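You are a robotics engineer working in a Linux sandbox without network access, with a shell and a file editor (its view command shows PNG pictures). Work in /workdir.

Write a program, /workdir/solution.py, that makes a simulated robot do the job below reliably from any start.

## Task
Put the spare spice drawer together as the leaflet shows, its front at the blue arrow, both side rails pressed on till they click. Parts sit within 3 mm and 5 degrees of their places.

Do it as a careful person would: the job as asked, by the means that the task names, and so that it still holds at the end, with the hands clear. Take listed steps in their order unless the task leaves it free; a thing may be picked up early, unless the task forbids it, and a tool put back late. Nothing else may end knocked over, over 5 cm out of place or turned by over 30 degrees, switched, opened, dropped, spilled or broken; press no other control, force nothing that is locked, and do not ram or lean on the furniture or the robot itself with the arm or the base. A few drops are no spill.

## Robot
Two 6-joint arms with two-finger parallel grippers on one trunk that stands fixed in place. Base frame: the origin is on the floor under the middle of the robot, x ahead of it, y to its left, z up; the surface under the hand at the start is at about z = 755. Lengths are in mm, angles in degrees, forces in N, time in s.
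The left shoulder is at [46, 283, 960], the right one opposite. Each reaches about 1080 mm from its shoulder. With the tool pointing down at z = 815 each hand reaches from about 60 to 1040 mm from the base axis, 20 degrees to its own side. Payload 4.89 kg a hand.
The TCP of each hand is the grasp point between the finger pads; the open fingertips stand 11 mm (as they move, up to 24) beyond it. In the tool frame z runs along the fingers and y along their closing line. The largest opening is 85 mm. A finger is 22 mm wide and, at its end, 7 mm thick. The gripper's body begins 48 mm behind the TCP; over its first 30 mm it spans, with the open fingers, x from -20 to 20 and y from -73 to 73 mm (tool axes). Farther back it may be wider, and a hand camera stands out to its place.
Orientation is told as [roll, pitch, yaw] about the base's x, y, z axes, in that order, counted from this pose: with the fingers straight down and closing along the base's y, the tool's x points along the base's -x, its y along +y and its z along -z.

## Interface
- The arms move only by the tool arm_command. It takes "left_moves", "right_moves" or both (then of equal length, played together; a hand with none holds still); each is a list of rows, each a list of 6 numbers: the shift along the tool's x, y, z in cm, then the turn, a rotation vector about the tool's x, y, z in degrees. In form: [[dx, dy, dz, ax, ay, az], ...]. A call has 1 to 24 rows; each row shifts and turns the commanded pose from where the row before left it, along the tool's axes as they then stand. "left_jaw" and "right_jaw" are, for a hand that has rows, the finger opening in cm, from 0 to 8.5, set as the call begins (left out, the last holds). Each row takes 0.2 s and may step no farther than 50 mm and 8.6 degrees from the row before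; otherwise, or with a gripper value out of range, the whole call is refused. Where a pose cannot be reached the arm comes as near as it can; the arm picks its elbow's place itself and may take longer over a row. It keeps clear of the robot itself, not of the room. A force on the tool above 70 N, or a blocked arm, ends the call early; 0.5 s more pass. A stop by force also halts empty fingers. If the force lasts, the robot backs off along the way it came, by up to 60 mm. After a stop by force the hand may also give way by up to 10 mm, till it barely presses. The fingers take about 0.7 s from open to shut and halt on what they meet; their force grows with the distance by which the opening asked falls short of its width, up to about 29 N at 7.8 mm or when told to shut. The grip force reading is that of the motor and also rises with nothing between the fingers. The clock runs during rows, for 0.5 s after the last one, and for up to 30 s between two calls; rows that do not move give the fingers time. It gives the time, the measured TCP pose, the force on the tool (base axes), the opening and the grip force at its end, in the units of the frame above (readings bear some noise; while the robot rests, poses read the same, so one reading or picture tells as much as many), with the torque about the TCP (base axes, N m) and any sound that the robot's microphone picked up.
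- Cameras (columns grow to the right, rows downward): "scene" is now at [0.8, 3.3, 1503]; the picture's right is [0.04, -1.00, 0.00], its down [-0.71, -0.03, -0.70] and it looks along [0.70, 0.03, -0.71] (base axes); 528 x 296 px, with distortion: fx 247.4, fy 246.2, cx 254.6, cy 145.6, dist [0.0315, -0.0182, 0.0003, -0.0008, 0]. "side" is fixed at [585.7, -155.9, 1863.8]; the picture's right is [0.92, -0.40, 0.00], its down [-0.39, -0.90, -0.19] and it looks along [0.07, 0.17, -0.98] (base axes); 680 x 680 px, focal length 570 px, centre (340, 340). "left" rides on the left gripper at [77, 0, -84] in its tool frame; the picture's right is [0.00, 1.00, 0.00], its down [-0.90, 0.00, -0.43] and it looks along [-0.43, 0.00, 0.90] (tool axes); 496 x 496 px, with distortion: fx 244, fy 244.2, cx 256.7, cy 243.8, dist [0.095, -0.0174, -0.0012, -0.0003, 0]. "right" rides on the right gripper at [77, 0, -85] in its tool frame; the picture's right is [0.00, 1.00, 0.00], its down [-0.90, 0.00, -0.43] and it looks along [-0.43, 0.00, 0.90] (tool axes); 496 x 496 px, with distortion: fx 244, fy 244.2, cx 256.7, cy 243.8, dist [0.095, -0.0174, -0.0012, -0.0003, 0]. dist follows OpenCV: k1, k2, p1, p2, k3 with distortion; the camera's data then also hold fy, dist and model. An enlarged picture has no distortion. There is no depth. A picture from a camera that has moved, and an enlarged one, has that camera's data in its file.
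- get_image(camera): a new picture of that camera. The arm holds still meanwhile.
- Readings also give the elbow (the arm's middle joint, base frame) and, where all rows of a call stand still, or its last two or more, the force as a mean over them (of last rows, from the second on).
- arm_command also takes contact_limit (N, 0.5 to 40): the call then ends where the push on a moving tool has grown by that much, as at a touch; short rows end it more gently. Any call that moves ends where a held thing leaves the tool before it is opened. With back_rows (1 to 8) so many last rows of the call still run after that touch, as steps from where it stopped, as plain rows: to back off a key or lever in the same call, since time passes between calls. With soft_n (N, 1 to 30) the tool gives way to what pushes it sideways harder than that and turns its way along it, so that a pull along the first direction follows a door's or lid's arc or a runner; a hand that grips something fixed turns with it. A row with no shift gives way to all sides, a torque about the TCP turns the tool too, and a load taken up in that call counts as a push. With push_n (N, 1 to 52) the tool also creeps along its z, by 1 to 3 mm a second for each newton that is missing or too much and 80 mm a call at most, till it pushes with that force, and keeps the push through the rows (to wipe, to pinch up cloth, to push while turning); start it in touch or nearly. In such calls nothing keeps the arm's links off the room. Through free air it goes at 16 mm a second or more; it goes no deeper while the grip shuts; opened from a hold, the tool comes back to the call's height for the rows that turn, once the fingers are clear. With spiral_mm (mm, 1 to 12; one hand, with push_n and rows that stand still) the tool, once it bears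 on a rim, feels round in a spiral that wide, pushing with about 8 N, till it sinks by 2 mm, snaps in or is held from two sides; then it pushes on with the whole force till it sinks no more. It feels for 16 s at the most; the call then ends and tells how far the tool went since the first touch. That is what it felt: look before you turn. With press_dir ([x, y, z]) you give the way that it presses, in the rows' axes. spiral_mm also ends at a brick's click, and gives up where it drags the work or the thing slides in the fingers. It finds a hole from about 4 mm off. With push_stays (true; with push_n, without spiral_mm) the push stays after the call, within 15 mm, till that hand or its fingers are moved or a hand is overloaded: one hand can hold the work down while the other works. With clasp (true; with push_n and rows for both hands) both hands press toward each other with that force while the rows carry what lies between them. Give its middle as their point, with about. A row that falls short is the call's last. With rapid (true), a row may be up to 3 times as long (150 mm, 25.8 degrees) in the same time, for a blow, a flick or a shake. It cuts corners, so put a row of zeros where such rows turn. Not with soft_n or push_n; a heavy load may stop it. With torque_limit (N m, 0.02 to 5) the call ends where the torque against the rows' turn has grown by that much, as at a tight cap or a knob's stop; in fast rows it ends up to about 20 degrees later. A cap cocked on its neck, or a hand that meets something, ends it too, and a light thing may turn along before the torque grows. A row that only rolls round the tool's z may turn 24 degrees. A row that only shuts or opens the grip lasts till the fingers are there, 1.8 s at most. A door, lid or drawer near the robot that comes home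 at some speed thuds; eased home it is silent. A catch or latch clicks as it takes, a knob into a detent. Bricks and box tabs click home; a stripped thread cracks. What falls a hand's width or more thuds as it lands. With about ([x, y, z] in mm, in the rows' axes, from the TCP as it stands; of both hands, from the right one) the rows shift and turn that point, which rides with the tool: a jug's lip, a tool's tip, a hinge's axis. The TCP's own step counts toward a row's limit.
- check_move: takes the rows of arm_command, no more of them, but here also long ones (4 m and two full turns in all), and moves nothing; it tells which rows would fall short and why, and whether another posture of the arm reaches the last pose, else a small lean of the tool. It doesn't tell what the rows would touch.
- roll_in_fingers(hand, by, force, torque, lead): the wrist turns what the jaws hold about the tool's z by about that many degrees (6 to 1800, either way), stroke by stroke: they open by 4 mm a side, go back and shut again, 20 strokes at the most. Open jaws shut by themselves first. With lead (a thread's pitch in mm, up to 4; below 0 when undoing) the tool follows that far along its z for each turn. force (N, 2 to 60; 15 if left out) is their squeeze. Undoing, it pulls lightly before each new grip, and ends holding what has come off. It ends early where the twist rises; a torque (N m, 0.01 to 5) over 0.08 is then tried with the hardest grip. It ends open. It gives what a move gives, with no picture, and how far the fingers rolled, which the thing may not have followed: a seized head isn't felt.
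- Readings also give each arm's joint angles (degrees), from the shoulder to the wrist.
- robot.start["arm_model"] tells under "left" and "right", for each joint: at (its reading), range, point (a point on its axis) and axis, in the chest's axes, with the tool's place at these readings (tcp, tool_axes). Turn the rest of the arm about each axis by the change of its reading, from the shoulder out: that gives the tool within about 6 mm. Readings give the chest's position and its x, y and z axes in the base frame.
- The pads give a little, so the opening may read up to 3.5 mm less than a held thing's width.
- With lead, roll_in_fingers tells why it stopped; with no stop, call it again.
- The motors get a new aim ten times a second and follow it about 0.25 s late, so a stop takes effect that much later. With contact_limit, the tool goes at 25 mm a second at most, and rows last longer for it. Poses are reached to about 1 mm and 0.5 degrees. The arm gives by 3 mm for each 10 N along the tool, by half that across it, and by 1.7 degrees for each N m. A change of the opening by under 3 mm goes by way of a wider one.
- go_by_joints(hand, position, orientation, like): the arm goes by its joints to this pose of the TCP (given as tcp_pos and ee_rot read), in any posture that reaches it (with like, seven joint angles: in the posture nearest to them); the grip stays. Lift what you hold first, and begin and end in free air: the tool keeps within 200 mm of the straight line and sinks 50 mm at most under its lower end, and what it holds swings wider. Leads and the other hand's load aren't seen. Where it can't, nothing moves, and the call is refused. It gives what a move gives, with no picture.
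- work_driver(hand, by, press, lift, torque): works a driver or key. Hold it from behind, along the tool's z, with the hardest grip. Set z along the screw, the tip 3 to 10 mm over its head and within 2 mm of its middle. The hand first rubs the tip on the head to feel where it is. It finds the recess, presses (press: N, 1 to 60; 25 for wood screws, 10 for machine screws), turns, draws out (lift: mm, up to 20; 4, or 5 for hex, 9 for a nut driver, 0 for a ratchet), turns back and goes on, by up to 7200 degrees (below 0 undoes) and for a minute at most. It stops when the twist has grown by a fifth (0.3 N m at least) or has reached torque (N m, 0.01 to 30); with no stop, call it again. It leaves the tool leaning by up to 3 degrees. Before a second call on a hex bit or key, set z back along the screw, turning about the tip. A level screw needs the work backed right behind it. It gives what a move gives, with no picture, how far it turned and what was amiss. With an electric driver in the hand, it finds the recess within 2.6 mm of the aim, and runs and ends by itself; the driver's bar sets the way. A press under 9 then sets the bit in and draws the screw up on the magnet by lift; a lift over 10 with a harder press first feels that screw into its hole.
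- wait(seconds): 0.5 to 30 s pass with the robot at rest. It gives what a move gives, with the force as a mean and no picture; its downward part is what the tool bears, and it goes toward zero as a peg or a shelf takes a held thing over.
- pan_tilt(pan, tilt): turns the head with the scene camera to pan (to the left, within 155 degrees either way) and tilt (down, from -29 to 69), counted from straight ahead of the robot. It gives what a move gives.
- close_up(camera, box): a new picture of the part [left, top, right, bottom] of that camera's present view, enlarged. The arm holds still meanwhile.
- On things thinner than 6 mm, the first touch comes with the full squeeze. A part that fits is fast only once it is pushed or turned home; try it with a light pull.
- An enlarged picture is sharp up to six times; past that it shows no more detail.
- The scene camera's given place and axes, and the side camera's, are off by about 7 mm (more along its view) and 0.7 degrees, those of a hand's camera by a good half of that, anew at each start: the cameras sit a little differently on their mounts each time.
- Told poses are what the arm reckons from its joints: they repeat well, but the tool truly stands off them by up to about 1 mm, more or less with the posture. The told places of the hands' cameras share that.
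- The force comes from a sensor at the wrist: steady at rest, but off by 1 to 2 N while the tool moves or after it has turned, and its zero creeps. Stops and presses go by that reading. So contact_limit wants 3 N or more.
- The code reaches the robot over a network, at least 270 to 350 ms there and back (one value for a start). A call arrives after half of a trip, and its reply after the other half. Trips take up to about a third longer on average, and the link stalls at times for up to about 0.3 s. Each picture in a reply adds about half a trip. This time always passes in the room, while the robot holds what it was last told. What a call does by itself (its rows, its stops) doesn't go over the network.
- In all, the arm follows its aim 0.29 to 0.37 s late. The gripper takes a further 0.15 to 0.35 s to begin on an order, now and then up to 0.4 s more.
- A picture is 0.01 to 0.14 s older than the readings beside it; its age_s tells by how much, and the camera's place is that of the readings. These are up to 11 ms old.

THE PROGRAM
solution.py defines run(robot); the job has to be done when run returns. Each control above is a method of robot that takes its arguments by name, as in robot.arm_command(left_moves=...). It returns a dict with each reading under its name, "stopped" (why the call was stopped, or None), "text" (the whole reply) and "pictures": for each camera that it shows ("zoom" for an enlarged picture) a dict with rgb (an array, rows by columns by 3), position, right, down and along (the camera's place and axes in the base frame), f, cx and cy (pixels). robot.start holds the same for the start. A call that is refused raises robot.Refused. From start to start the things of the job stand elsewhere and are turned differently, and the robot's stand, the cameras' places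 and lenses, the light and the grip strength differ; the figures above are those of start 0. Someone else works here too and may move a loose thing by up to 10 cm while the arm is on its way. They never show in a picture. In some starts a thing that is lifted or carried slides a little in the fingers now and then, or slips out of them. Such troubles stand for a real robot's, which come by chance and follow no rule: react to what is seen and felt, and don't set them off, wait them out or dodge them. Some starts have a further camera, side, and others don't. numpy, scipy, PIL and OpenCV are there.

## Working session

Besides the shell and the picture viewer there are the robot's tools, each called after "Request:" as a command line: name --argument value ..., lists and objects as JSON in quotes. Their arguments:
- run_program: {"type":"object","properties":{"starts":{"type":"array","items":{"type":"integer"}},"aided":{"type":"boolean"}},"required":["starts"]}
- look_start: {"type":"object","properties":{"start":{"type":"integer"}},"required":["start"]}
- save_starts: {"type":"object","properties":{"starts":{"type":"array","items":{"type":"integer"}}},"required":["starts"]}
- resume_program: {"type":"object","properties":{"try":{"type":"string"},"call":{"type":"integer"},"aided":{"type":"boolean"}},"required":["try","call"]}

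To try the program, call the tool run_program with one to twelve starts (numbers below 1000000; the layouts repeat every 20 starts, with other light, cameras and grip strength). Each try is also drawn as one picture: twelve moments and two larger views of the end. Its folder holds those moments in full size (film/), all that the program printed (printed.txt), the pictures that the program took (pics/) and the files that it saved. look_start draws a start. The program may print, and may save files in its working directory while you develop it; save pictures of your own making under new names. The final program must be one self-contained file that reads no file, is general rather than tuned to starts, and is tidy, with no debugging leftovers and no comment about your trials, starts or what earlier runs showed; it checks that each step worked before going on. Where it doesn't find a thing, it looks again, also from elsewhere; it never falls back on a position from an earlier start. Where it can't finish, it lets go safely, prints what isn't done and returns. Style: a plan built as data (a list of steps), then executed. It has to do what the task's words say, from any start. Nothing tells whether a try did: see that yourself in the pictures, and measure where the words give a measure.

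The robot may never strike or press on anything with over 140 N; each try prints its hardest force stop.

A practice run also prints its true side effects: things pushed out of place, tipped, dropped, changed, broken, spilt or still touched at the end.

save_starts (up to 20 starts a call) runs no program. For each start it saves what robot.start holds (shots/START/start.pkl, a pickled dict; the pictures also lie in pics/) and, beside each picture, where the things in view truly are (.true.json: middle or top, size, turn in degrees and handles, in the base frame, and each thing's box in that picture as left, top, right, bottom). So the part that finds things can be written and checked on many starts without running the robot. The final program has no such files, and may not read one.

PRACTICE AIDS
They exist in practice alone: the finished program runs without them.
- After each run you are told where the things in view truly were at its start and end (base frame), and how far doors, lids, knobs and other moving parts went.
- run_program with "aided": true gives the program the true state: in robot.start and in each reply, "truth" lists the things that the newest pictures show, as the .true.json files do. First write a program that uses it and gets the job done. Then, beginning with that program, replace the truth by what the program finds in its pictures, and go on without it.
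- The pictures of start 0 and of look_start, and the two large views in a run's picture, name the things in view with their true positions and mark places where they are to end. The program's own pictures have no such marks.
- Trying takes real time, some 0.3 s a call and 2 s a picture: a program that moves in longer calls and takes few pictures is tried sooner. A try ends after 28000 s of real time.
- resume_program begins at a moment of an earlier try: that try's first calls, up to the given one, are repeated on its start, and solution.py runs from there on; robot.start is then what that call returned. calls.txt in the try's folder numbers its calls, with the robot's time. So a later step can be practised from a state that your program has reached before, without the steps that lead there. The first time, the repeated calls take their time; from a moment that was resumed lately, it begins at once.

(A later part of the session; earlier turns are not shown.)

```bash
cd /workdir; ls; ls runs | tail -30; wc -l src/*
```

```text
bench.py
build.py
cases.py
cb
cs
d.py
devlib.py
e.py
ed.py
exp.py
explib.py
fake.py
fk.sh
fuzz.py
lg.sh
lint.py
m1.py
m2.py
m3.py
mont.py
nn.py
old
pics
pt.py
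replay.py
replay2.py
rp
runs
shots
show_truth.py
solution.py
src
st
start0
stats.py
t1.py
t10.py
t2.py
t3.py
t4.py
t5.py
t6.py
t7.py
t8.py
t9.py
v
025_start131
025_start132
025_start136
025_start138
025_start139
026_start133
026_start134
026_start135
026_start137
026_start140
026_start141
026_start142
026_start143
026_start145
026_start146
026_start152
026_start158
028_start134
029_start31
029_start32
029_start33
029_start34
029_start35
029_start36
029_start37
029_start38
029_start40
029_start42
029_start47
029_start48
   286 src/a_geom.py
   103 src/b_models.py
   367 src/c_vision.py
   188 src/d_robot.py
    96 src/e_parts.py
   140 src/f_place.py
   291 src/g_see.py
   233 src/h_hold.py
   366 src/i_work.py
   131 src/z_dev.py
  2201 total
```

```bash
cd /workdir; cat src/i_work.py
```

```text
# ---------------------------------------------------------------------------------- the work

HOVER = 7           # a part is lined up so far above its first touch
BASE_SPREAD = (2, 2, 0.1, 0.02, 0.02, 1)
ATTEMPTS = 10       # a step is given up after so many troubles,
REPEATS = 4         # or after so many of one kind


class Assembly(Planner):
    """Takes the parts and puts them together."""

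    def __init__(self, robot):
        super().__init__(robot)
        self.clicked = set()

    # ---- checking

    def offset(self, item):
        """How far the middle of the part is from its place, and by what angle the part is turned."""
        part = self.things[item.name]
        seat = min(self.seats(item), key=lambda seat: gap(seat, part.world)[1])
        turn = to_twist(inv(seat) @ part.world)[3:] * [1, 0.4 if item.kind.round else 1, 1]
        return part.middle - apply(seat, part.shape.bounds.mean(0)), norm(turn)

    def is_at(self, item, height=0):
        """Whether the part is in its seat, or so far above it."""
        shift, angle = self.offset(item)
        return norm(shift - Z * height) < 2.6 and angle < 3.5

    def sits_high(self, item):
        """Whether the part is in its guides, so that a push from above can bring it home."""
        shift, angle = self.offset(item)
        return norm(shift[:2]) < 2.6 and angle < 6 and -2.6 < shift[2] < item.travel - 4

    def listen(self, item):
        """Keeps track, by the sounds, of which parts have clicked and still hold."""
        for sound in self.sounds:
            if sound == "snap" and item.clicks:
                self.clicked.add(item.name)
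            elif sound == "pop":
                self.clicked = self.clicked - {item.name} if item.name in self.clicked else set()
        self.sounds.clear()

    def watch(self, item, seat):
        """Measures where the base is, and where the part is in the fingers."""
        arm, part = self.holder, self.things[item.name]
        views = self.shoot(np.r_[part.corners, apply(seat, part.shape.corners)], 25)
        self.refine(views, {self.base: BASE_SPREAD})
        if not self.see_in_hand(arm, views):
            raise Trouble("the %s is not seen in the fingers" % part.name)
        if not self.confirm(self.base, views):
            raise Trouble("the base is not where it was")
        self.refine(views, {self.things[item.host]: (0.5, 0.5, 0.2, 0.1, 0.5, 0.3), self.base: BASE_SPREAD,
                            part: 2 * ANY_WAY})
        note("watch", part, views, self.scene, match(views, part, self.scene), to_twist(inv(seat) @ part.world))

    # ---- handling

    def post_watcher(self, arm, tool, target):
        """Sets the other hand to watch the target, out of the way of the arm that works at the pose tool."""
        other = self.other(arm)
        busy = arm.bodies() + arm.bodies(tool)
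        with suppress(Blocked):
            self.travel(other, self.viewpoint(other, target, -70 * other.side, 42, 340, busy), 85)

    def grip(self, hold, part):
        """Goes in to the part from close by and shuts the fingers on it."""
        arm = hold.arm
        tool = arm.aim_for(part.world @ hold.tool)
        if max(gap(arm.aim, tool @ pose(z=-APPROACH))) > 15:
            raise Trouble("the %s does not lie as it seemed to" % part.name)
        arm.go(tool @ pose(z=-40), jaw=hold.width + hold.gape)
        if arm.feel(tool, 8) > 3:
            self.missed[part.name].append(hold)
            raise Trouble("the fingers met something on their way to the %s" % part.name)
        arm.set_jaw(0)
        if not -3.5 < arm.width - hold.width < 2:
            self.missed[part.name].append(hold)
            arm.set_jaw(max(arm.width, hold.width) + hold.gape)
            raise Trouble("the fingers did not close on the %s as they should" % part.name)
        self.other(arm).held, arm.held = None, part
        part.local, part.parent = inv(hold.tool), arm.tool

    def let_go(self, arm):
        """Opens the fingers and draws the hand back."""
        if arm.held:
            arm.held.put(arm.held.world)
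            arm.held = None
        arm.set_jaw(arm.width + RELEASE)
        arm.go(arm.aim @ pose(z=-APPROACH))

    def pick_up(self, item, hold):
        if hold is None:
            raise Trouble("no grip on the %s serves" % item.name)
        arm, part = hold.arm, self.things[item.name]
        note("hold", None, [], [], item.name, arm.name, hold.gape, to_twist(hold.tool))
        try:
            self.travel(arm, part.world @ hold.tool @ pose(z=-APPROACH), max(30, hold.width + hold.gape))
        except Trouble:
            self.missed[part.name].append(hold)
            raise
        views = self.shoot(part.corners, 20)
        if not self.confirm(part, views):
            raise Trouble("the %s is not where it was" % part.name)
        self.refine(views, {part: 3 * ANY_WAY})
        shift = self.way_out(part)
        self.grip(hold, part)
        if shift.any():
            arm.feel(shifted(arm.aim, shift), 8)
        self.lift(arm)

    def draw_out(self, item):
        """Draws a part that no grip serves to a better place, with the shut fingertips pressed on it."""
        part, (hold, shift) = self.things[item.name], self.drawing(item) or self.raising(item)
        note("draw", None, [], [], item.name, hold.arm.name, shift)
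        arm, tool = hold.arm, part.world @ hold.tool
        self.travel(arm, tool @ pose(z=-APPROACH), 0)
        arm.go(shifted(tool, 3 * Z))
        arm.feel(shifted(tool, -25 * Z), 6)
        arm.follow(straight(arm.aim, shifted(arm.aim, shift), 5), push_n=14)
        part.put(shifted(part.world, shift))
        arm.go(shifted(arm.aim, APPROACH * Z), 3)
        self.locate(item.name)

    def fetch(self, item):
        """Picks the part up in the hold that leads to its seat soonest, or makes it possible to."""
        part = self.things[item.name]
        hold = (self.direct_hold(item)
                or self.relay(item, self.holds(item.kind, [part.world]), lambda first: self.pick_strain(first, part))[0]
                or self.pick_hold(item, part.world))
        if hold:
            self.pick_up(item, hold)
        else:
            self.draw_out(item)

    def set_down(self, arm, avoid=()):
        """Puts the held part down on a free place of the table."""
        part, place = arm.held, self.free_place(arm, avoid)
        self.travel(arm, self.carried(part.shape, place) @ inv(part.local))
        arm.feel(shifted(place, -2 * Z) @ inv(part.local), 5)
        self.let_go(arm)

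    def hand_over(self, item):
        """Passes the part to the other hand, in a hold that can seat it; failing that, puts it down."""
        giver, part = self.holder, self.things[item.name]
        given, taken, T = self.relay(item, [(0, present_hold(giver))], lambda hold: 0)
        if given is None:
            self.set_down(giver)
            raise Trouble("the %s has to be gripped anew" % part.name)
        note("relay", None, [], [], item.name, giver.name, to_twist(given.tool), to_twist(taken.tool), to_twist(T))
        self.travel(taken.arm, taken.arm.rest)
        self.travel(giver, T @ given.tool)
        self.travel(taken.arm, T @ taken.tool @ pose(z=-APPROACH), max(30, taken.width + taken.gape))
        views = self.shoot(part.corners, 30)
        if not self.see_in_hand(giver, views):
            raise Trouble("the %s is not seen in the fingers" % part.name)
        self.refine(views, {part: 2 * ANY_WAY})
        if not hands_fit(present_hold(giver), taken, 5):
            raise Trouble("the %s has slid in the fingers" % part.name)
        self.grip(taken, part)
        self.let_go(giver)
        self.travel(giver, giver.rest, 85)

    # ---- seating

    def line_up(self, item, seat, nudge):
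        """Brings the held part to just over its seat, by sight; gives the seat as last seen."""
        arm, part = self.holder, self.things[item.name]
        for tolerance in (1.2, 1.2, 1.2, 1.6, 2.0):
            self.watch(item, seat)
            seat = min(self.seats(item), key=lambda T: gap(T, seat)[1])
            hover = shifted(seat @ pose(*nudge), Z * (item.travel + HOVER))
            error = abs(part.corners - apply(hover, part.shape.corners)) * [1, 1, 0.4]
            arm.go(arm.aim_for(hover @ inv(part.local)), 10)
            if error.max() < tolerance:
                return seat
        raise Trouble("the %s does not line up with its seat" % part.name)

    def push_down(self, item, seat, height):
        """Feels the held part down to that height over its seat; tells whether it got there."""
        arm = self.holder
        stages = [item.travel - 10] if item.kind.round and item.travel > 20 else []
        for stage in stages + [height]:
            beyond = 0 if stage else 2.5 if item.clicks else 1
            short = arm.feel(shifted(arm.aim, Z * (stage - beyond - self.offset(item)[0][2])), 8)
            note("pushed", None, [], [], stage, short, *self.sounds)
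            self.listen(item)
            if item.name in self.clicked:
                return True
            self.watch(item, seat)
            if not (self.is_at(item, stage) or short < 6 and self.sits_high(item)):
                return False
        return True

    def insert(self, item):
        """Slides the held part into its seat and lets go, or changes hands if the hold doesn't serve."""
        arm, part = self.holder, self.things[item.name]
        release = self.release_pose(item, present_hold(arm), self.seats(item))
        if release is None:
            return self.hand_over(item)
        seat = release[0]
        self.travel(arm, self.carried(part.shape, seat) @ inv(part.local))
        self.post_watcher(arm, seat @ inv(part.local), seat[:3, 3] + 40 * Z)
        along = 0
        for across in (0, 0, -0.7, 0.7, 0):
            seat = self.line_up(item, seat, (across, along))
            release = self.release_pose(item, present_hold(arm), [seat])
            if release is None:
                return self.lift(arm)
            above = arm.aim
            if self.push_down(item, seat, release[1]):
                self.let_go(arm)
                return self.see_seated(item, self.shoot(part.corners, 25))
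            along = along / 2 - np.clip(15 * part.world[2, 1], -0.5, 0.5)    # away from an end that has caught
            arm.go(shifted(arm.aim, Z * (above - arm.aim)[2, 3]), 8)
        raise Trouble("the %s does not go down into its seat" % part.name)

    def in_guides(self, item, views):
        """Tells whether the part is seen in its seat or on the way down to it, and corrects its pose."""
        part = self.things[item.name]
        self.refine(views, {self.base: BASE_SPREAD})
        seat = min(self.seats(item), key=lambda seat: gap(seat, part.world)[1])
        part.put(seat, self.things[item.host])
        return self.settle(part, views, np.array([shifted(seat, Z * z) for z in range(item.travel)]), 2)

    def see_seated(self, item, views):
        """Measures where the part has come to rest; looks from other sides too if that isn't its seat."""
        if not (self.in_guides(item, views) and self.is_at(item)):
            if not self.in_guides(item, views + self.look_at(self.things[item.name].middle, 140)):
                self.locate(item.name)
        note("seated", None, [], [], item.name, *self.offset(item))

    def press(self, item):
        """Presses the part home with the shut fingertips."""
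        part = self.things[item.name]
        hold = self.pressing_hold(item, [part.world])
        if hold is None:
            raise Trouble("no hand can press on the %s" % part.name)
        arm, tool = hold.arm, part.world @ hold.tool
        self.travel(arm, tool @ pose(z=-APPROACH), 0)
        self.post_watcher(arm, tool, part.middle)
        arm.go(shifted(tool, 3 * Z))
        arm.feel(shifted(tool, -Z * (10 + self.offset(item)[0][2])), 14)
        arm.go(tool @ pose(z=-APPROACH))
        arm.set_jaw(40)
        self.see_seated(item, self.shoot(part.corners, 25))
        if item.clicks and self.offset(item)[0][2] < 1.2:
            self.clicked.add(item.name)

    # ---- the steps

    def mount(self, name):
        """Brings a part home from wherever it is."""
        item, part, presses = ITEMS[name], self.things[name], 0
        for _ in range(8):
            self.listen(item)
            if self.holder:
                self.insert(item)
            elif self.is_at(item) and item.clicks == (name in self.clicked):
                part.put(part.world, self.things[item.host])
                return
            elif self.sits_high(item) and presses < 2:
                presses += 1
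                self.press(item)
            else:
                self.fetch(item)
        raise Trouble("the %s does not go home" % name)

    def clear_away(self, name):
        """Moves a part aside if it lies where the drawer's front and handle would cover it."""
        part, front, handle = self.things[name], ITEMS["drawer front"], ITEMS["bar handle"]
        future = [Body("front", front.kind.shape, self.seats(front)[0]),
                  Body("handle", handle.kind.shape, shifted(self.seats(front)[0] @ handle.seat, -60 * Z))]
        if not self.holder and apart([part], future) < 35:
            self.pick_up(ITEMS[name], self.pick_hold(ITEMS[name], part.world))
        if self.holder:
            self.check_hand()
            self.set_down(self.holder, future)
            if not self.confirm(part, self.shoot(part.corners, 40), 10):
                raise Trouble("the %s is not where it was put" % name)

    def look_over(self, name):
        """Measures all parts of the drawer once more, with the hands clear."""
        self.back_off()
        views = self.look_at(self.things[name].middle, 170)
        self.refine(views, {self.things[name]: BASE_SPREAD})
        if not self.confirm(self.things[name], views):
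            raise Trouble("the %s is not where it was" % name)
        for item in ITEMS.values():
            self.see_seated(item, views)

    # ---- recovering

    def locate(self, name):
        """Finds a thing again; a part may also have dropped into its seat or back into its rack."""
        item = ITEMS.get(name)
        places = [(item.host, item.seat), (item.rack, item.slot)] if item else []
        self.find(self.things[name], [self.things[host].world @ T for host, T in places if host])

    def check_hand(self):
        """Measures how the held part lies in the fingers; puts it down if that can't be seen."""
        arm = self.holder
        if not any(self.see_in_hand(arm, self.look_at(arm.held.middle, 140)) for _ in range(2)):
            self.set_down(arm)
            raise Trouble("the held part could not be made out")

    def take_stock(self, name):
        """Draws the hands back and sees where the base, the thing and what it rests on are now."""
        self.park()
        if self.calibrated:
            supports = self.things[name].chain()[1:]
            for thing in [self.base] + [rack for rack in self.racks if rack in supports]:
                if not self.confirm(thing, self.shoot(thing.corners, 30, [self.head])):
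                    self.locate(thing.name)
            if self.holder:
                self.check_hand()
            elif name in ITEMS:
                self.locate(name)

    def withdraw(self, name=None):
        """Puts down what is still held and takes the hands away."""
        self.park()
        if self.holder:
            self.set_down(self.holder)
            self.park()

    def carry_out(self, step):
        """Tries a step till it has worked or keeps failing in the same way; tells whether it worked."""
        troubles, repeats = [], 0
        while len(troubles) < ATTEMPTS and repeats < REPEATS:
            try:
                if repeats > 1:
                    self.withdraw()
                if troubles and step.thing:
                    self.take_stock(step.thing)
                step.action(self, step.thing)
                return True
            except (Trouble, self.robot.Refused) as trouble:
                print("While trying to %s: %s" % (step.goal, trouble))
                troubles.append(str(trouble))
                repeats = troubles.count(str(trouble))
        return False


# ---------------------------------------------------------------------------------- the plan

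Step = namedtuple("Step", "goal action thing")
PLAN = [
    Step("find the base and its blue arrow", Assembly.find_base, "base"),
    Step("find the parts on the panel rack", Assembly.inspect_rack, "panel rack"),
    Step("find the parts on the fittings rack", Assembly.inspect_rack, "fittings rack"),
    Step("find the label clip", Assembly.find_clip, "label clip"),
    Step("keep the label clip within reach", Assembly.clear_away, "label clip"),
    *[Step("fit the " + name, Assembly.mount, name) for name in ITEMS],
    Step("look the drawer over", Assembly.look_over, "base"),
    *[Step("make sure that the %s is still home" % name, Assembly.mount, name) for name in ITEMS],
]


def run(robot):
    job = Assembly(robot)
    left = list(itertools.dropwhile(job.carry_out, PLAN))
    job.carry_out(Step("take the hands away", Assembly.withdraw, None))
    goals = {step.thing: step.goal for step in reversed(left)}
    undone = [step.goal for step in left if step.goal in goals.values()]
    print("Not done: " + "; ".join(undone) if undone else "The drawer is put together.")
```

```bash
cd /workdir; cp old/final_026.py solution.py; cat src/d_robot.py src/h_hold.py
```

```text
# ---------------------------------------------------------------------------------- the robot

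TOOL_DOWN = np.diag([-1.0, 1.0, -1.0, 1.0])
STAND_SPREAD = (0.6, 0.6, 0.6, 0.05, 0.05, 0.05)    # how far a told pose may be off
PLAY = np.array([0.7, 0.7, 0.7, 0.3, 0.3, 0.3])     # how far a told pose may lie from the commanded one


class Trouble(Exception):
    """A step did not go as planned."""


class Blocked(Trouble):
    """There is no way to a place, or no view of it."""


def straight(start, end, step=25.0):
    """Poses on the straight way from start to end."""
    twist = to_twist(inv(start) @ end)
    count = int(max(1, np.ceil(norm(twist[:3]) / step), np.ceil(norm(twist[3:]) / 7)))
    return list(start @ from_twist(np.outer(np.arange(1, count + 1) / count, twist)))


class Camera:
    def __init__(self, robot, name, stand, spread):
        self.robot, self.name, self.stand, self.spread = robot, name, stand, spread
        self.lens = robot.start["pictures"][name]
        self.offset = inv(stand.anchor) @ told_pose(self.lens)
        self.mount = Frame(np.eye(4), anchor=np.eye(4))
        self.white = np.zeros(3)

    def shoot(self, points, blinds, margin=15):
        """An enlarged picture of the points and their surroundings; None if they are out of view."""
        lens, size = self.lens, np.array(self.lens["rgb"].shape[1::-1])
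        local = apply(inv(self.stand.world @ self.offset @ self.mount.local), points)
        depth = local[:, 2:].clip(min=20)
        flat = (local[:, :2] / depth).clip(-1.3, 1.3)
        square = (flat ** 2).sum(1, keepdims=True)
        k1, k2 = lens.get("dist", (0, 0))[:2]
        pixels = [lens["cx"], lens["cy"]] + lens["f"] * flat * (1 + k1 * square + k2 * square ** 2)
        pad = margin * lens["f"] / depth
        low, high = (pixels - pad).min(0).clip(0, size), (pixels + pad).max(0).clip(0, size)
        if (high - low).min() < 4:
            return None
        half = size * max(((high - low) / size).max(), 1 / 6) / 2
        middle = ((low + high) / 2).clip(half, size - half)
        box = [int(round(v)) for v in (*(middle - half), *(middle + half))]
        return View(self.robot.close_up(camera=self.name, box=box)["pictures"]["zoom"], self, blinds)


Posture = namedtuple("Posture", "links roll spare")


def hand_bodies(tool, opening):
    return [Body("gripper", gripper_shape(int(round(opening))), np.eye(4), tool),
            Body("housing", CAMERA_HOUSING, np.eye(4), tool)]


class Arm:
    """One arm: its kinematics, its bodies and its moves."""

    def __init__(self, robot, name, sounds):
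        self.robot, self.name, self.sounds, self.side = robot, name, sounds, 1 if name == "left" else -1
        model = robot.start["arm_model"][name]
        points = np.array(model["point"] + [model["tcp"]], float)
        across = np.array(model["axis"][1], float)
        flat = points - np.outer(points @ across, across)
        self.shoulder = points[0] + robot.start["chest position"]
        self.upper, self.fore = norm(flat[3] - flat[1]), norm(flat[4] - flat[3])
        self.inset = (points[5] - points[0]) @ across
        self.wrist, self.hand = abs(np.array(model["axis"][5:]) @ (points[7] - points[5]))
        self.held = self.camera = None
        self._read(robot.start)
        self.aim = self.told
        self.camera = Camera(robot, name, self.tool, (3, 3, 4, 0.4, 0.4, 0.4))
        self.rest = pose(450, 520 * self.side, 1060) @ TOOL_DOWN

    def _read(self, reply):
        self.sounds += re.findall("[a-z]+", str(reply.get("heard", "")))
        self.told = pose(*reply[self.name + "_tcp_pos"], *reply[self.name + "_ee_rot"]) @ TOOL_DOWN
        self.width = float(reply[self.name + "_width"])
        self.tool = Frame(self.told, anchor=self.told)
        if self.camera:
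            self.camera.stand = self.tool
        if self.held:
            self.held.parent = self.tool

    def _wrist_axes(self, position, z):
        """The wrist's centre, the normal of the arm's plane and the axis of the middle wrist joint."""
        centre = position - self.hand * z
        x, y, _ = centre - self.shoulder
        heading = np.arctan2(y, x) - np.arcsin(np.clip(self.inset / np.hypot(x, y), -1, 1))
        across = np.array([-np.sin(heading), np.cos(heading), 0])
        return centre, across, np.cross(z, across)

    def posture(self, T):
        """The links, the last joint's angle and the reach to spare (below 0: not reached) at T."""
        z = T[:3, 2]
        centre, across, middle = self._wrist_axes(T[:3, 3], z)
        bend, middle = np.degrees(np.arcsin(min(norm(middle), 1))), unit(middle)
        roll = np.degrees(np.arctan2(np.cross(middle, -T[:3, 0]) @ z, -T[:3, 0] @ middle))
        inner = centre - self.wrist * middle
        outer = inner - self.inset * across
        span, way = norm(outer - self.shoulder), unit(outer - self.shoulder)
        along = min((span ** 2 + self.upper ** 2 - self.fore ** 2) / (2 * span), self.upper)
        elbow = self.shoulder + along * way + np.sqrt(self.upper ** 2 - along ** 2) * np.cross(way, across)
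        inward = np.sign(self.inset) * across
        links = [(self.shoulder + 138 * inward, elbow + 138 * inward, 58),
                 (elbow + 205 * inward, elbow - 50 * inward, 60),
                 (elbow, outer, 46),
                 (outer - 58 * inward, inner, 42),
                 (inner - 58 * middle, centre, 42),
                 (centre - 58 * z, centre + 70 * z, 42)]
        spare = min(self.upper + self.fore - 12 - span, span - 250, 4 * (bend - 20), 4 * (170 - abs(roll)))
        return Posture([Rod(*link, "metal") for link in links], roll, spare)

    def bodies(self, T=None, opening=None):
        """The links, the gripper and the camera's housing, as they are or would be."""
        tool = self.tool if T is None else Frame(T)
        links = Body("links", Shape(rods=self.posture(tool.world).links), np.eye(4))
        return [links] + hand_bodies(tool, self.width if opening is None else opening)

    def loaded(self, T, opening):
        """The arm's bodies at T with the part that it holds."""
        return self.bodies(T, opening) + ([Body("load", self.held.shape, T @ self.held.local)] if self.held else [])

    def swing(self, start, end, step):
        """Poses on the straight way from start to end along which the last joint turns evenly."""
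        rolls = self.posture(start).roll, self.posture(end).roll
        angle = angle_between(start[:3, 2], end[:3, 2])
        tip = unit(np.cross(start[:3, 2], end[:3, 2])) * angle
        count = int(max(1, np.ceil(gap(start, end)[0] / step), np.ceil((angle + abs(rolls[1] - rolls[0])) / 7)))
        poses = [start]
        for t in np.arange(1, count + 1) / count:
            position = start[:3, 3] + t * (end[:3, 3] - start[:3, 3])
            z = Rotation.from_rotvec(t * tip, degrees=True).apply(start[:3, 2])
            level = axes_pose(position, z, -self._wrist_axes(position, z)[2])
            poses += straight(poses[-1], level @ pose(yaw=rolls[0] + t * (rolls[1] - rolls[0])), step + 1)
        return poses[1:]

    def follow(self, poses, jaw=None, pause=2, **options):
        """Moves through the poses and pauses for so many rows; tells why it stopped early, if it did."""
        settles, poses = len(poses) and pause > 1, list(poses) + [poses[-1] if len(poses) else self.aim] * pause
        if jaw is not None:
            options[self.name + "_jaw"] = float(np.clip(jaw, 0, 85)) / 10
        for first in range(0, len(poses), 24):
            chunk, start = poses[first:first + 24], self.aim
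            rows = [(to_twist(inv(a) @ b) * [0.1, 0.1, 0.1, 1, 1, 1]).tolist() for a, b in zip([start] + chunk, chunk)]
            reply = self.robot.arm_command(**{self.name + "_moves": rows}, **options)
            self._read(reply)
            distance, angle = gap(chunk[-1], self.told)
            stopped = reply["stopped"] or ("the %s arm fell short" % self.name if distance > 12 or angle > 5 else None)
            self.aim = self.told if stopped else chunk[-1]
            if self.held and self.width < 1:
                back = (start - self.told)[:3, 3]
                self.held.lose(self.held.middle + unit(back) * min(norm(back), 60))
                self.held = None
                raise Trouble("the part has left the %s hand" % self.name)
            if stopped:
                return stopped
        if settles:
            error = to_twist(inv(self.aim) @ self.told)
            self.aim = self.aim @ from_twist(error - 0.7 * error.clip(-PLAY, PLAY))
        return None

    def move(self, poses, **options):
        """Moves through free air; any early stop is trouble."""
        stopped = self.follow(poses, **options)
        if stopped:
            raise Trouble(stopped)

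    def go(self, goal, step=15.0, **options):
        self.move(straight(self.aim, goal, step), **options)

    def feel(self, goal, force):
        """Moves slowly toward goal till it touches with that force; tells how far short it ended."""
        start = self.aim
        if self.follow(straight(start, goal, 4), pause=1, contact_limit=force):
            self.aim = min(straight(start, goal, 0.2), key=lambda T: norm((T - self.told)[:3, 3]))
        return gap(self.told, goal)[0]

    def aim_for(self, T):
        """What to command so that the tool truly comes to T, by the latest pictures."""
        return self.told @ inv(self.tool.world) @ T

    def set_jaw(self, opening):
        self.follow([], jaw=opening, pause=4)


# ---------------------------------------------------------------------------------- choosing holds

# A hold: the arm, the tool's pose in the part's frame, the part's width between the pads, and how
# much wider the fingers stand before and after.
Hold = namedtuple("Hold", "arm tool width gape")
APPROACH = 55       # the hand comes to a part, and leaves it, over so far along the fingers
RELEASE = 8         # the fingers open by so much to let go


def cheapest(options, surcharge):
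    """Of (cost, option) pairs, the option that costs least with its surcharge; None if all are endless."""
    best, least = None, np.inf
    for cost, option in sorted(options, key=lambda pair: pair[0]):
        if cost + 5 >= least:
            break
        cost += surcharge(option)
        if cost < least:
            best, least = option, cost
    return best


def present_hold(arm):
    return Hold(arm, inv(arm.held.local), arm.width, RELEASE)


def passes(part, start, end, others):
    """Whether the part gets past the others on the straight way between two poses."""
    least = [min(0, apart([part], [other])) - 2 for other in others]
    return all(apart([Body("part", part.shape, T)], [other]) > room
               for T in straight(start, end, 4) for other, room in zip(others, least))


def encloses(hold, part):
    """Whether the hand can close round the part without meeting it elsewhere."""
    return apart(hand_bodies(Frame(hold.tool), hold.width + 6), [Body("part", part.shape, np.eye(4))]) >= 0


def hands_fit(given, taken, room):
    """Whether two hands can hold a part together, and come and go, with so much room between them."""
    return all(apart(hand_bodies(Frame(given.tool @ pose(z=-a)), given.width + given.gape),
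                     hand_bodies(Frame(taken.tool @ pose(z=-b)), taken.width + taken.gape)) > room
               for a, b in ((0, 0), (25, 0), (0, 25)))


class Planner(Lookout):
    """Works out how parts can be held and where they can be put."""

    def __init__(self, robot):
        super().__init__(robot)
        self.missed = {name: [] for name in ITEMS}      # the holds in which gripping has failed

    def seats(self, item):
        return [self.things[item.host].world @ item.seat @ turn for turn in item.kind.alike]

    def holds(self, kind, poses):
        """Costs and holds whose fingers point down well enough at all these poses of a part."""
        level = np.degrees(np.arctan2(poses[-1][2, 0], poses[-1][2, 2]))
        turns = [pose(pitch=level + turn) for turn in (0, -15, 15, -30, 30)] if kind.round else ONE_WAY
        for grip, turn in itertools.product(kind.grips, turns):
            tilts = [angle_between((T @ turn @ grip.tool)[:3, 2], -Z) for T in poses]
            if max(tilts) < 70:
                for arm, gape in itertools.product(self.arms, (18, 9)):
                    yield grip.cost + sum(tilts) / 2 - gape, Hold(arm, turn @ grip.tool, grip.width, gape)

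    def strain(self, hold, part, T, gape):
        """How awkward it is to take or leave the part at pose T with that hold; endless if it can't be done."""
        arm, tool, carried = hold.arm, T @ hold.tool, self.carried(part.shape, T) @ hold.tool
        near, ready = tool @ pose(z=-25), tool @ pose(z=-APPROACH)
        postures = [arm.posture(place) for place in (tool, ready, carried)]
        spare, room = min(posture.spare for posture in postures), np.inf
        coming = [(place, gape) for place in (tool, near, ready)]
        going = [(place, 0) for place in (tool, shifted(tool, 25 * Z), carried)]
        for place, extra in coming + going:
            if spare < 0 or room < 0.5:
                return np.inf
            room = min(room, self.clearance(arm.bodies(place, hold.width + extra), part))
        if room < 0.5 or not (arm.held is part or encloses(hold, part)):
            return np.inf
        misses = sum(30 * (norm((hold.tool - missed.tool) @ [0, 0, -40, 1]) < 20) + 8 * (missed.arm is arm)
                     for missed in self.missed[part.name])
        return (abs(postures[0].roll) / 25 + max(0, 40 - spare) / 4 + 6 * max(0, 5 - room) + misses
                + max(0, -arm.side * tool[1, 3]) / 10)

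    def pick_strain(self, hold, part):
        return self.strain(hold, part, part.world, hold.gape)

    def pick_hold(self, item, T):
        """The best hold to pick the part up with from the pose T."""
        part = self.things[item.name]
        return cheapest(self.holds(item.kind, [T]), lambda hold: self.strain(hold, part, T, hold.gape))

    def pressing_hold(self, item, poses, top=None):
        """The best way to set the shut fingertips just over the part, or that point of it, at all these poses."""
        part = self.things[item.name]
        if top is None:
            above = apply(part.world, item.kind.spot) + 200 * Z
            top = above - Z * part.cast(above, -Z[None], 5)[0]
        across = unit(np.cross(part.world[:3, 1], Z))
        options = [(grip.cost + cost, Hold(arm, inv(part.world) @ grip.tool, 0, 0))
                   for cost, closing in ((0, across), (10, np.cross(Z, across)))
                   for grip in grips_at(top, -Z, closing, 0, 0, 0) for arm in self.arms]
        return cheapest(options, lambda hold: sum(self.strain(hold, part, T, 0) for T in poses))

    def direct_hold(self, item):
        """The best hold that serves both to pick the part up and to seat it."""
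        part = self.things[item.name]
        options = [(cost, (hold, seat)) for seat in self.seats(item)
                   for cost, hold in self.holds(item.kind, [part.world, seat])]
        best = cheapest(options, lambda o: self.pick_strain(o[0], part) + self.strain(o[0], part, o[1], RELEASE))
        return best and best[0]

    def release_pose(self, item, hold, seats):
        """Which of the seats suits the hold, and how far above it the fingers have to let the part slide on."""
        part = self.things[item.name]
        options = [(3 * height + gap(part.world, seat)[1] / 30, (seat, height)) for seat in seats
                   for height in range(0, max(1, item.travel - 19), 10)]
        return cheapest(options, lambda o: self.strain(hold, part, shifted(o[0], Z * o[1]), RELEASE))

    def way_out(self, part):
        """The shift that frees the part from under other things, so that it can be lifted."""
        others = [thing for thing in self.scene if thing not in [part, self.leaflet] + self.racks]
        sideways = [pose(yaw=yaw)[:3, 0] * length + 3 * Z for length in (10, 25, 50) for yaw in range(0, 360, 45)]
        for shift in [0 * Z] + sideways:
            freed = shifted(part.world, shift)
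            if passes(part, part.world, freed, others) and passes(part, freed, self.carried(part.shape, freed), others):
                return shift
        raise Trouble("the %s is held down by other things" % part.name)

    def drawing(self, item):
        """A hold and a shift with which the fingertips draw the part to where it can be gripped, or None."""
        part = self.things[item.name]
        start, others = part.world, [thing for thing in self.scene if thing is not part]
        tips = item.kind is FRONT and start[2, 0] < -0.95
        for length, yaw in itertools.product((40, 70, 110, 160), range(0, 360, 30)):
            shift = apply(pose(yaw=yaw), unit(start[:3, 1] * [1, 1, 0]) * length)
            end, rest = shifted(start, shift), shifted(start @ FRONT_TIPPED if tips else start, 0.85 * shift)
            if not (self.amid_things(part.middle + shift) and passes(part, start, end, others)):
                continue
            if tips and apart([Body("part", part.shape, rest)], others) < 3:
                continue
            hold = self.pick_hold(item, rest) and self.pressing_hold(item, [start] + straight(start, end))
            if hold:
                return hold, shift
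        return None

    def raising(self, item):
        """A hold and a shift with which the fingertips draw a leaning panel upright by its upper edge."""
        part = self.things[item.name]
        face = part.world[:3, 0] * np.sign(part.world[2, 0])
        if not item.kind.round and 0.15 < face[2] < 0.9:
            ahead = unit(face * [1, 1, 0])
            top = max(apply(part.world, part.shape.corners * [1, 0, 1]), key=lambda point: point[2])
            shift = ahead * face[2] * np.ptp(part.shape.bounds[:, 2])
            hold = self.pressing_hold(item, [part.world, shifted(part.world, shift)], top + 3 * ahead + 5 * Z)
            if hold:
                return hold, shift
        raise Trouble("no hand can get at the %s" % part.name)

    def amid_things(self, points):
        """Which points lie in the oblong that the base, the racks and the leaflet span, and so over the table."""
        across = self.leaflet.world[:3, 1]
        axes = np.c_[np.cross(across, Z), across]
        corners = np.vstack([thing.corners for thing in [self.base, self.leaflet] + self.racks]) @ axes
        return ((points @ axes > corners.min(0) + 15) & (points @ axes < corners.max(0) - 15)).all(-1)

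    def free_spots(self, part, avoid=()):
        """Costs and points of the table between the things on it; the more room, the cheaper."""
        spots = grid_poses(np.arange(450, 950, 20), np.arange(-400, 500, 20), [0], self.table.local)[:, :3, 3]
        spots = spots[self.amid_things(spots)]
        room = np.min([thing.gaps(spots, np.zeros(len(spots))) for thing in self.scene + list(avoid)
                       if thing is not part], 0)
        costs = 2 * (80 - room).clip(min=0) + norm(spots - [600, 0, self.level], axis=1) / 10
        return sorted(zip(costs, spots), key=lambda pair: pair[0])

    def free_place(self, arm, avoid=()):
        """The best pose for letting the held part go on the table."""
        part, hold = arm.held, present_hold(arm)
        others = [thing for thing in self.scene if thing is not part] + list(avoid)
        options = []
        for extra, tool in ((0, arm.aim), (20, axes_pose(0 * Z, -Z, arm.aim[:3, 0]))):
            load = Body("part", part.shape, tool @ part.local)
            foot = min(load.corners[:, 2].min(), hand_bodies(Frame(tool), arm.width)[0].corners[:, 2].min() - 2)
            resting = shifted(load.world, -np.r_[load.middle[:2], foot])
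            options += [(cost + extra + abs(yaw) / 10, pose(*spot, yaw=yaw) @ resting)
                        for cost, spot in self.free_spots(part, avoid)[:200] for yaw in range(-90, 91, 30)]

        def surcharge(T):
            room = min(apart([Body("part", part.shape, shifted(T, Z * z))], others) for z in (0, 40))
            return np.inf if room < 8 else max(0, 40 - room) + self.strain(hold, part, T, RELEASE)

        place = cheapest(options, surcharge)
        if place is None:
            raise Trouble("there is no room to put the %s down" % part.name)
        return place

    def meeting(self, part, given, taken):
        """A pose of the part over the free table at which both hands can hold it, or None."""
        left, right = (hold.tool for hold in sorted((given, taken), key=lambda hold: -hold.arm.side))
        fork = axes_pose((left + right)[:3, 3] / 2, (left + right)[:3, 2], (right - left)[:3, 2])
        upright = axes_pose(0 * Z, -Z, Y) @ inv(fork)
        options = [(cost + rise / 4 + abs(yaw) / 4 - pitch / 4,
                    shifted(self.carried(part.shape, pose(*spot, pitch=pitch, yaw=yaw) @ upright), Z * rise))
                   for cost, spot in self.free_spots(part)[:100:20]
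                   for rise, pitch, yaw in itertools.product((10, 80), (0, -30), (0, -30, 30))]

        def surcharge(T):
            tools = [(hold.arm, T @ hold.tool @ pose(z=-back)) for back in (0, APPROACH) for hold in (given, taken)]
            if min(arm.posture(tool).spare for arm, tool in tools) < 10:
                return np.inf
            bodies = [arm.bodies(tool, 60) for arm, tool in tools]
            between_arms = min(apart(bodies[0][:1], bodies[1]), apart(bodies[1][:1], bodies[0]))
            around = self.clearance(sum(bodies, [Body("part", part.shape, T)]), part)
            return np.inf if min(between_arms, around) < 20 else 0

        return cheapest(options, surcharge)

    def relay(self, item, firsts, strain):
        """The best of the first holds, a hold of the other hand that seats the part, and where they meet."""
        part = self.things[item.name]
        firsts = [(cost + strain(hold), hold) for cost, hold in firsts]
        lasts = [(cost + self.strain(hold, part, seat, RELEASE), hold) for seat in self.seats(item)
                 for cost, hold in self.holds(item.kind, [seat]) if hold.gape > 9]
        firsts, lasts = ([pair for pair in pairs if pair[0] < np.inf] for pairs in (firsts, lasts))
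        pairs = [(a + b, given, taken) for (a, given), (b, taken) in itertools.product(firsts, lasts)
                 if given.arm is not taken.arm and -0.7 < given.tool[:3, 2] @ taken.tool[:3, 2] < 0.85]
        for _, given, taken in sorted(pairs, key=lambda pair: pair[0])[:5000]:
            if hands_fit(given, taken, 8):
                T = self.meeting(part, given, taken)
                if T is not None:
                    return given, taken, T
        return None, None, None
```

```bash
cd /workdir; cat src/z_dev.py; cat lg.sh; cat pt.py; ls runs/029_start34 | head -20
```

```text
# ---- development harness (not part of the final program)
import pickle as _pk, time as _tm, traceback as _tb, os as _os, builtins as _bi
np.set_printoptions(precision=2, suppress=True, linewidth=220)
_LOG = {"n": 0, "f": None, "call": 0, "t0": _tm.time(), "dir": "."}
def _fmt(x):
    if isinstance(x, Match): return "M(%.2f %.2f)" % x[:2]
    if isinstance(x, (float, np.floating)): return "%.2f" % x
    if isinstance(x, np.ndarray): return "[" + " ".join("%.2f" % v for v in x.ravel()) + "]"
    return str(x)
def _log(*a):
    if _LOG["f"] is None: _LOG["f"] = open(_LOG["dir"] + "/log.txt", "w")
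    _LOG["f"].write(" ".join(_fmt(x) for x in a) + "\n"); _LOG["f"].flush()
def _rpy(T): return np.r_[T[:3, 3], Rotation.from_matrix(T[:3, :3]).as_euler("xyz", degrees=True)]
def _overlay(view, bodies, scene, name):
    im = (255 * (view.rgb / 255) ** 0.75).astype(np.uint8).copy()
    for t in traces_of([view], bodies, scene, 1.5):
        for p, tr in zip(t.pixels, t.misfit(0.5)[1]):
            cv2.circle(im, tuple(int(x) for x in np.round(p * 16)), 10, (0, 255, 0) if tr > .5 else (255, 0, 0), -1, cv2.LINE_AA, 4)
    if view.camera.name != "scene": im = im[::-1, ::-1].copy()
    cv2.putText(im, name + " " + view.camera.name, (3, 12), cv2.FONT_HERSHEY_PLAIN, 1, (255, 255, 0))
    return np.pad(im, ((0, 496 - im.shape[0]), (0, 0), (0, 0)))
def note(tag, body, views, scene, *a):
    _LOG["n"] += 1
    known = body is not None and all(f.local is not None for f in body.chain())
    _log("#%d" % _LOG["n"], "%ds" % (_tm.time() - _LOG["t0"]), tag, *([body.name, _rpy(body.local)] if known else []), *a)
    if views:
        im = np.hstack([_overlay(v, [body] if known else [], scene, "%d %s" % (_LOG["n"], tag)) for v in views[:5]])
        cv2.imwrite(_LOG["dir"] + "/n%03d.jpg" % _LOG["n"], im[..., ::-1])
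def print(*a):
    _log("PRINT", *a); _bi.print(*a)
class _Spy:
    def __init__(s, robot):
        s.r, s.start, s.Refused, s.known = robot, robot.start, robot.Refused, {}
        s.f = None if type(robot).__name__ == "Replay" else open("replies.pkl", "wb"); s.keep("start", {}, robot.start)
    def keep(s, n, kw, r):
        if s.f:
            r = dict(r); r["pictures"] = {c: {**p, "rgb": cv2.imencode(".png", p["rgb"])[1] if n == "start" else None} for c, p in r.get("pictures", {}).items()}
            _pk.dump((n, kw, r), s.f); s.f.flush()
    def __getattr__(s, n):
        def call(**kw):
            r = getattr(s.r, n)(**kw); _LOG["call"] += 1; s.keep(n, kw, r)
            if n == "arm_command":
                for h in ("left", "right"):
                    if h + "_moves" in kw:
                        extra = [l for l in r["text"].split("\n") if not l.startswith(("left", "right", "chest", "head", "time_s"))]
                        _log("  c%d t%.0f %s n%d" % (_LOG["call"], r["time_s"], h[0].upper(), len(kw[h + "_moves"])), {k.replace(h + "_", ""): np.round(v, 1).tolist() for k, v in kw.items() if "moves" not in k} or "",
                             r[h + "_tcp_pos"], r[h + "_ee_rot"], "F", r[h + "_force"], "w", r[h + "_width"], *extra, *(["STOP", r["stopped"]] if r["stopped"] and r["stopped"] not in " ".join(extra) else []))
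            for t in r.get("truth", []):
                key = np.r_[t["centre"], t["yaw"], t["tilt"]]
                old = s.known.setdefault(t["name"], [])
                if not any(norm(key - o) < 2.5 for o in old):
                    if len(old) >= {"cross divider": 3, "side rail": 2}.get(t["name"], 1): _log("      truth", t["name"], t["centre"], t["yaw"], t["tilt"])
                    old.append(key)
            return r
        return call
def _dump(job, body, views, **more):
    _LOG["cases"] = _LOG.get("cases", 0) + 1
    if _LOG["cases"] > 40 and not _LOG.get("all"): return
    names = {id(t): n for n, t in job.things.items()}
    things = {n: (t.world, names.get(id(t.parent))) for n, t in job.things.items() if t in job.scene}
    vs = [dict(png=cv2.imencode(".png", v.rgb.astype(np.uint8))[1], f=v.f, centre=v.centre, world=v.world, name=v.camera.name, white=v.camera.white,
               blinds=[(b.name, b.world, [tuple(x) for x in b.shape.boxes], [tuple(x) for x in b.shape.rods]) for b in v.blinds]) for v in views]
    _pk.dump(dict(body=body.name, level=job.level, things=things, views=vs, **more), open(_LOG["dir"] + "/case%03d_%s.pkl" % (_LOG["n"] + 1, more["tag"]), "wb"))
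def _wrap():
    discover, confirm, in_hand = Lookout.discover, Lookout.confirm, Lookout.see_in_hand
    def d(s, body, views, spot):
        _dump(s, body, views, tag="discover", spot=spot); return discover(s, body, views, spot)
    def c(s, body, views, *a):
        r = confirm(s, body, views, *a)
        if not r or _LOG.get("all"): _dump(s, body, views, tag="confirm", args=a)
        return r
    def h(s, arm, views):
        before = arm.held.local; r = in_hand(s, arm, views); after = arm.held.local
        if not r or gap(before, after)[0] > 4 or _LOG.get("all"):
            arm.held.local = before; _dump(s, arm.held, views, tag="hand", tool=arm.tool.world, result=arm.tool.world @ after if r else None); arm.held.local = after
        return r
    Lookout.discover, Lookout.confirm, Lookout.see_in_hand = d, c, h
_wrap()
_RESUME = None
def _states():
    stock = Assembly.take_stock
    def t(s, name):
        names = {id(t): n for n, t in s.things.items()}
        st = dict(things={n: (t.local, names.get(id(t.parent)), t.last_seen) for n, t in s.things.items()}, level=s.level, clicked=s.clicked,
                  cams=[(c.mount.local, c.white) for c in s.cameras], held=[a.held and a.held.name for a in s.arms], aims=[a.aim for a in s.arms], name=name,
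                  start={**s.robot.start, "truth": [], "pictures": {c: {**p, "rgb": np.zeros(p["rgb"].shape[:2] + (0,))} for c, p in s.robot.start["pictures"].items()}})
        _pk.dump(st, open(_LOG["dir"] + "/state%03d.pkl" % _LOG["call"], "wb"))
        return stock(s, name)
    Assembly.take_stock = t
def _restore(robot, st, cls=None):
    now, robot.start = robot.start, st["start"]; s = (cls or Assembly)(robot)
    for n, (local, parent, seen) in st["things"].items(): t = s.things[n]; t.local, t.parent, t.last_seen = local, s.things.get(parent), seen
    s.table.local, s.clicked, s.calibrated = pose(z=st["level"]), st["clicked"], True
    for c, (m, w) in zip(s.cameras, st["cams"]): c.mount.local, c.white = m, w
    for a, h, aim in zip(s.arms, st["held"], st["aims"]): a.held = s.things.get(h); a._read(now); a.aim = aim
    return s
def _resume(robot):
    import base64, zlib
    sts = _pk.loads(zlib.decompress(base64.b64decode(_RESUME)))
    st = min(sts, key=lambda st: sum(norm(T[:3, 3] - robot.start[h + "_tcp_pos"]) for T, h in zip(st["aims"], ("left", "right"))))
    s = _restore(robot, st)
    if "_experiment" in globals(): return _experiment(s)
    first = [1]
    def act(job, name):
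        if first and first.pop(): raise Trouble("resumed")
        job.mount(name)
    print("resumed:", s.carry_out(Step("fit", act, st["name"])), s.carry_out(Step("withdraw", Assembly.withdraw, None)))
_CHAOS = 0
def _chaos(robot):
    rng = np.random.default_rng(int(abs(sum(robot.start["left_tcp_pos"]) * 10)) + int(abs(sum(robot.start["pictures"]["scene"]["position"])) * 100) + _CHAOS)
    todo = {n: (0, 0.5 + 0.3 * rng.random()) if rng.random() < 0.65 else (1, rng.random()) for n, p in zip(ITEMS, (.3, .3, .3, .25, .25, .2, .3, .3, .35, .2)) if rng.random() < p}
    _log("CHAOS", todo); follow, count = Arm.follow, {}
    def f(s, poses, **kw):
        if s.held and s.held.name in todo and len(poses) > 2 and "contact_limit" not in kw:
            n = s.held.name; count[n] = count.get(n, -1) + 1
            if count[n] == todo[n][0]:
                k = int(todo.pop(n)[1] * (len(poses) - 1)); _log("CHAOS drop", n, k, len(poses))
                if k: follow(s, poses[:k], pause=0)
                follow(s, poses[k:k + 4], jaw=s.width + 25, pause=2)
                return follow(s, poses[k + 4:k + 6], jaw=0, pause=6)
        return follow(s, poses, **kw)
    Arm.follow = f
_run = run
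def run(robot):
    if _CHAOS: _chaos(robot)
    _states()
    try: (_resume if _RESUME else _run)(_Spy(robot))
    except Exception: _log(_tb.format_exc()); _bi.print(_tb.format_exc()[-70:])
    _log("END %ds" % (_tm.time() - _LOG["t0"]))
#!/bin/bash
# lg.sh RUN START PATTERN BEFORE AFTER
grep -m${6:-1} -B${4:-10} -A${5:-3} -E "$3" runs/$(printf %03d $1)_start$2/log.txt | sed 's/; the commanded.*//; s/the force on the tool changed by as much as was asked/CONTACT/' | cut -c1-${W:-200}
"""Planner test from saved states: python3 pt.py rp/013_start21/state131.pkl ..."""
from fake import *
import fake
def restore(path):
    st=pickle.load(open(path,'rb'));r=Fake(0);r.start=st['start'];r.r=dict(r.start)
    s=Job(r)
    for n,(local,parent,seen) in st['things'].items(): t=s.things[n];t.local,t.parent,t.last_seen=local,s.things.get(parent),seen
    s.table.local,s.clicked,s.calibrated=pose(z=st['level']),st['clicked'],True
    for a,h,aim in zip(s.arms,st['held'],st['aims']):
        a.held=s.things.get(h);r.T[a.name]=aim;a.aim=aim;a.follow([],jaw=12 if h else 30)
    n=int(path.split('start')[1].split('/')[0])%20
    j=Job(Fake(n));j.setup(n);s.leaflet.local=j.leaflet.local
    return s,st['name']
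def rpy(T): return np.r_[T[:3,3],Rotation.from_matrix(T[:3,:3]).as_euler('xyz',degrees=True)]
if __name__=='__main__':
    for p in sys.argv[1:]:
        s,name=restore(p);OUT.clear();t=time.time();g['ATTEMPTS']=1
        T=s.things[name].world
        print(p,name,rpy(T),'axes',(T[:3,:3].T*100).ravel(),'base',rpy(s.base.world),'racks',rpy(s.racks[0].world),rpy(s.racks[1].world))
        s.park();s.carry_out(Step('fit',Assembly.mount,name));s.carry_out(Step('w',Assembly.withdraw,None))
        print('   %ds'%(time.time()-t),' | '.join(OUT),flush=True)
calls.txt
case030_discover.pkl
case042_hand.pkl
case047_hand.pkl
case049_hand.pkl
film
film.png
log.txt
n001.jpg
n002.jpg
n003.jpg
n004.jpg
n005.jpg
n006.jpg
n007.jpg
n008.jpg
n009.jpg
n010.jpg
n011.jpg
n012.jpg
```

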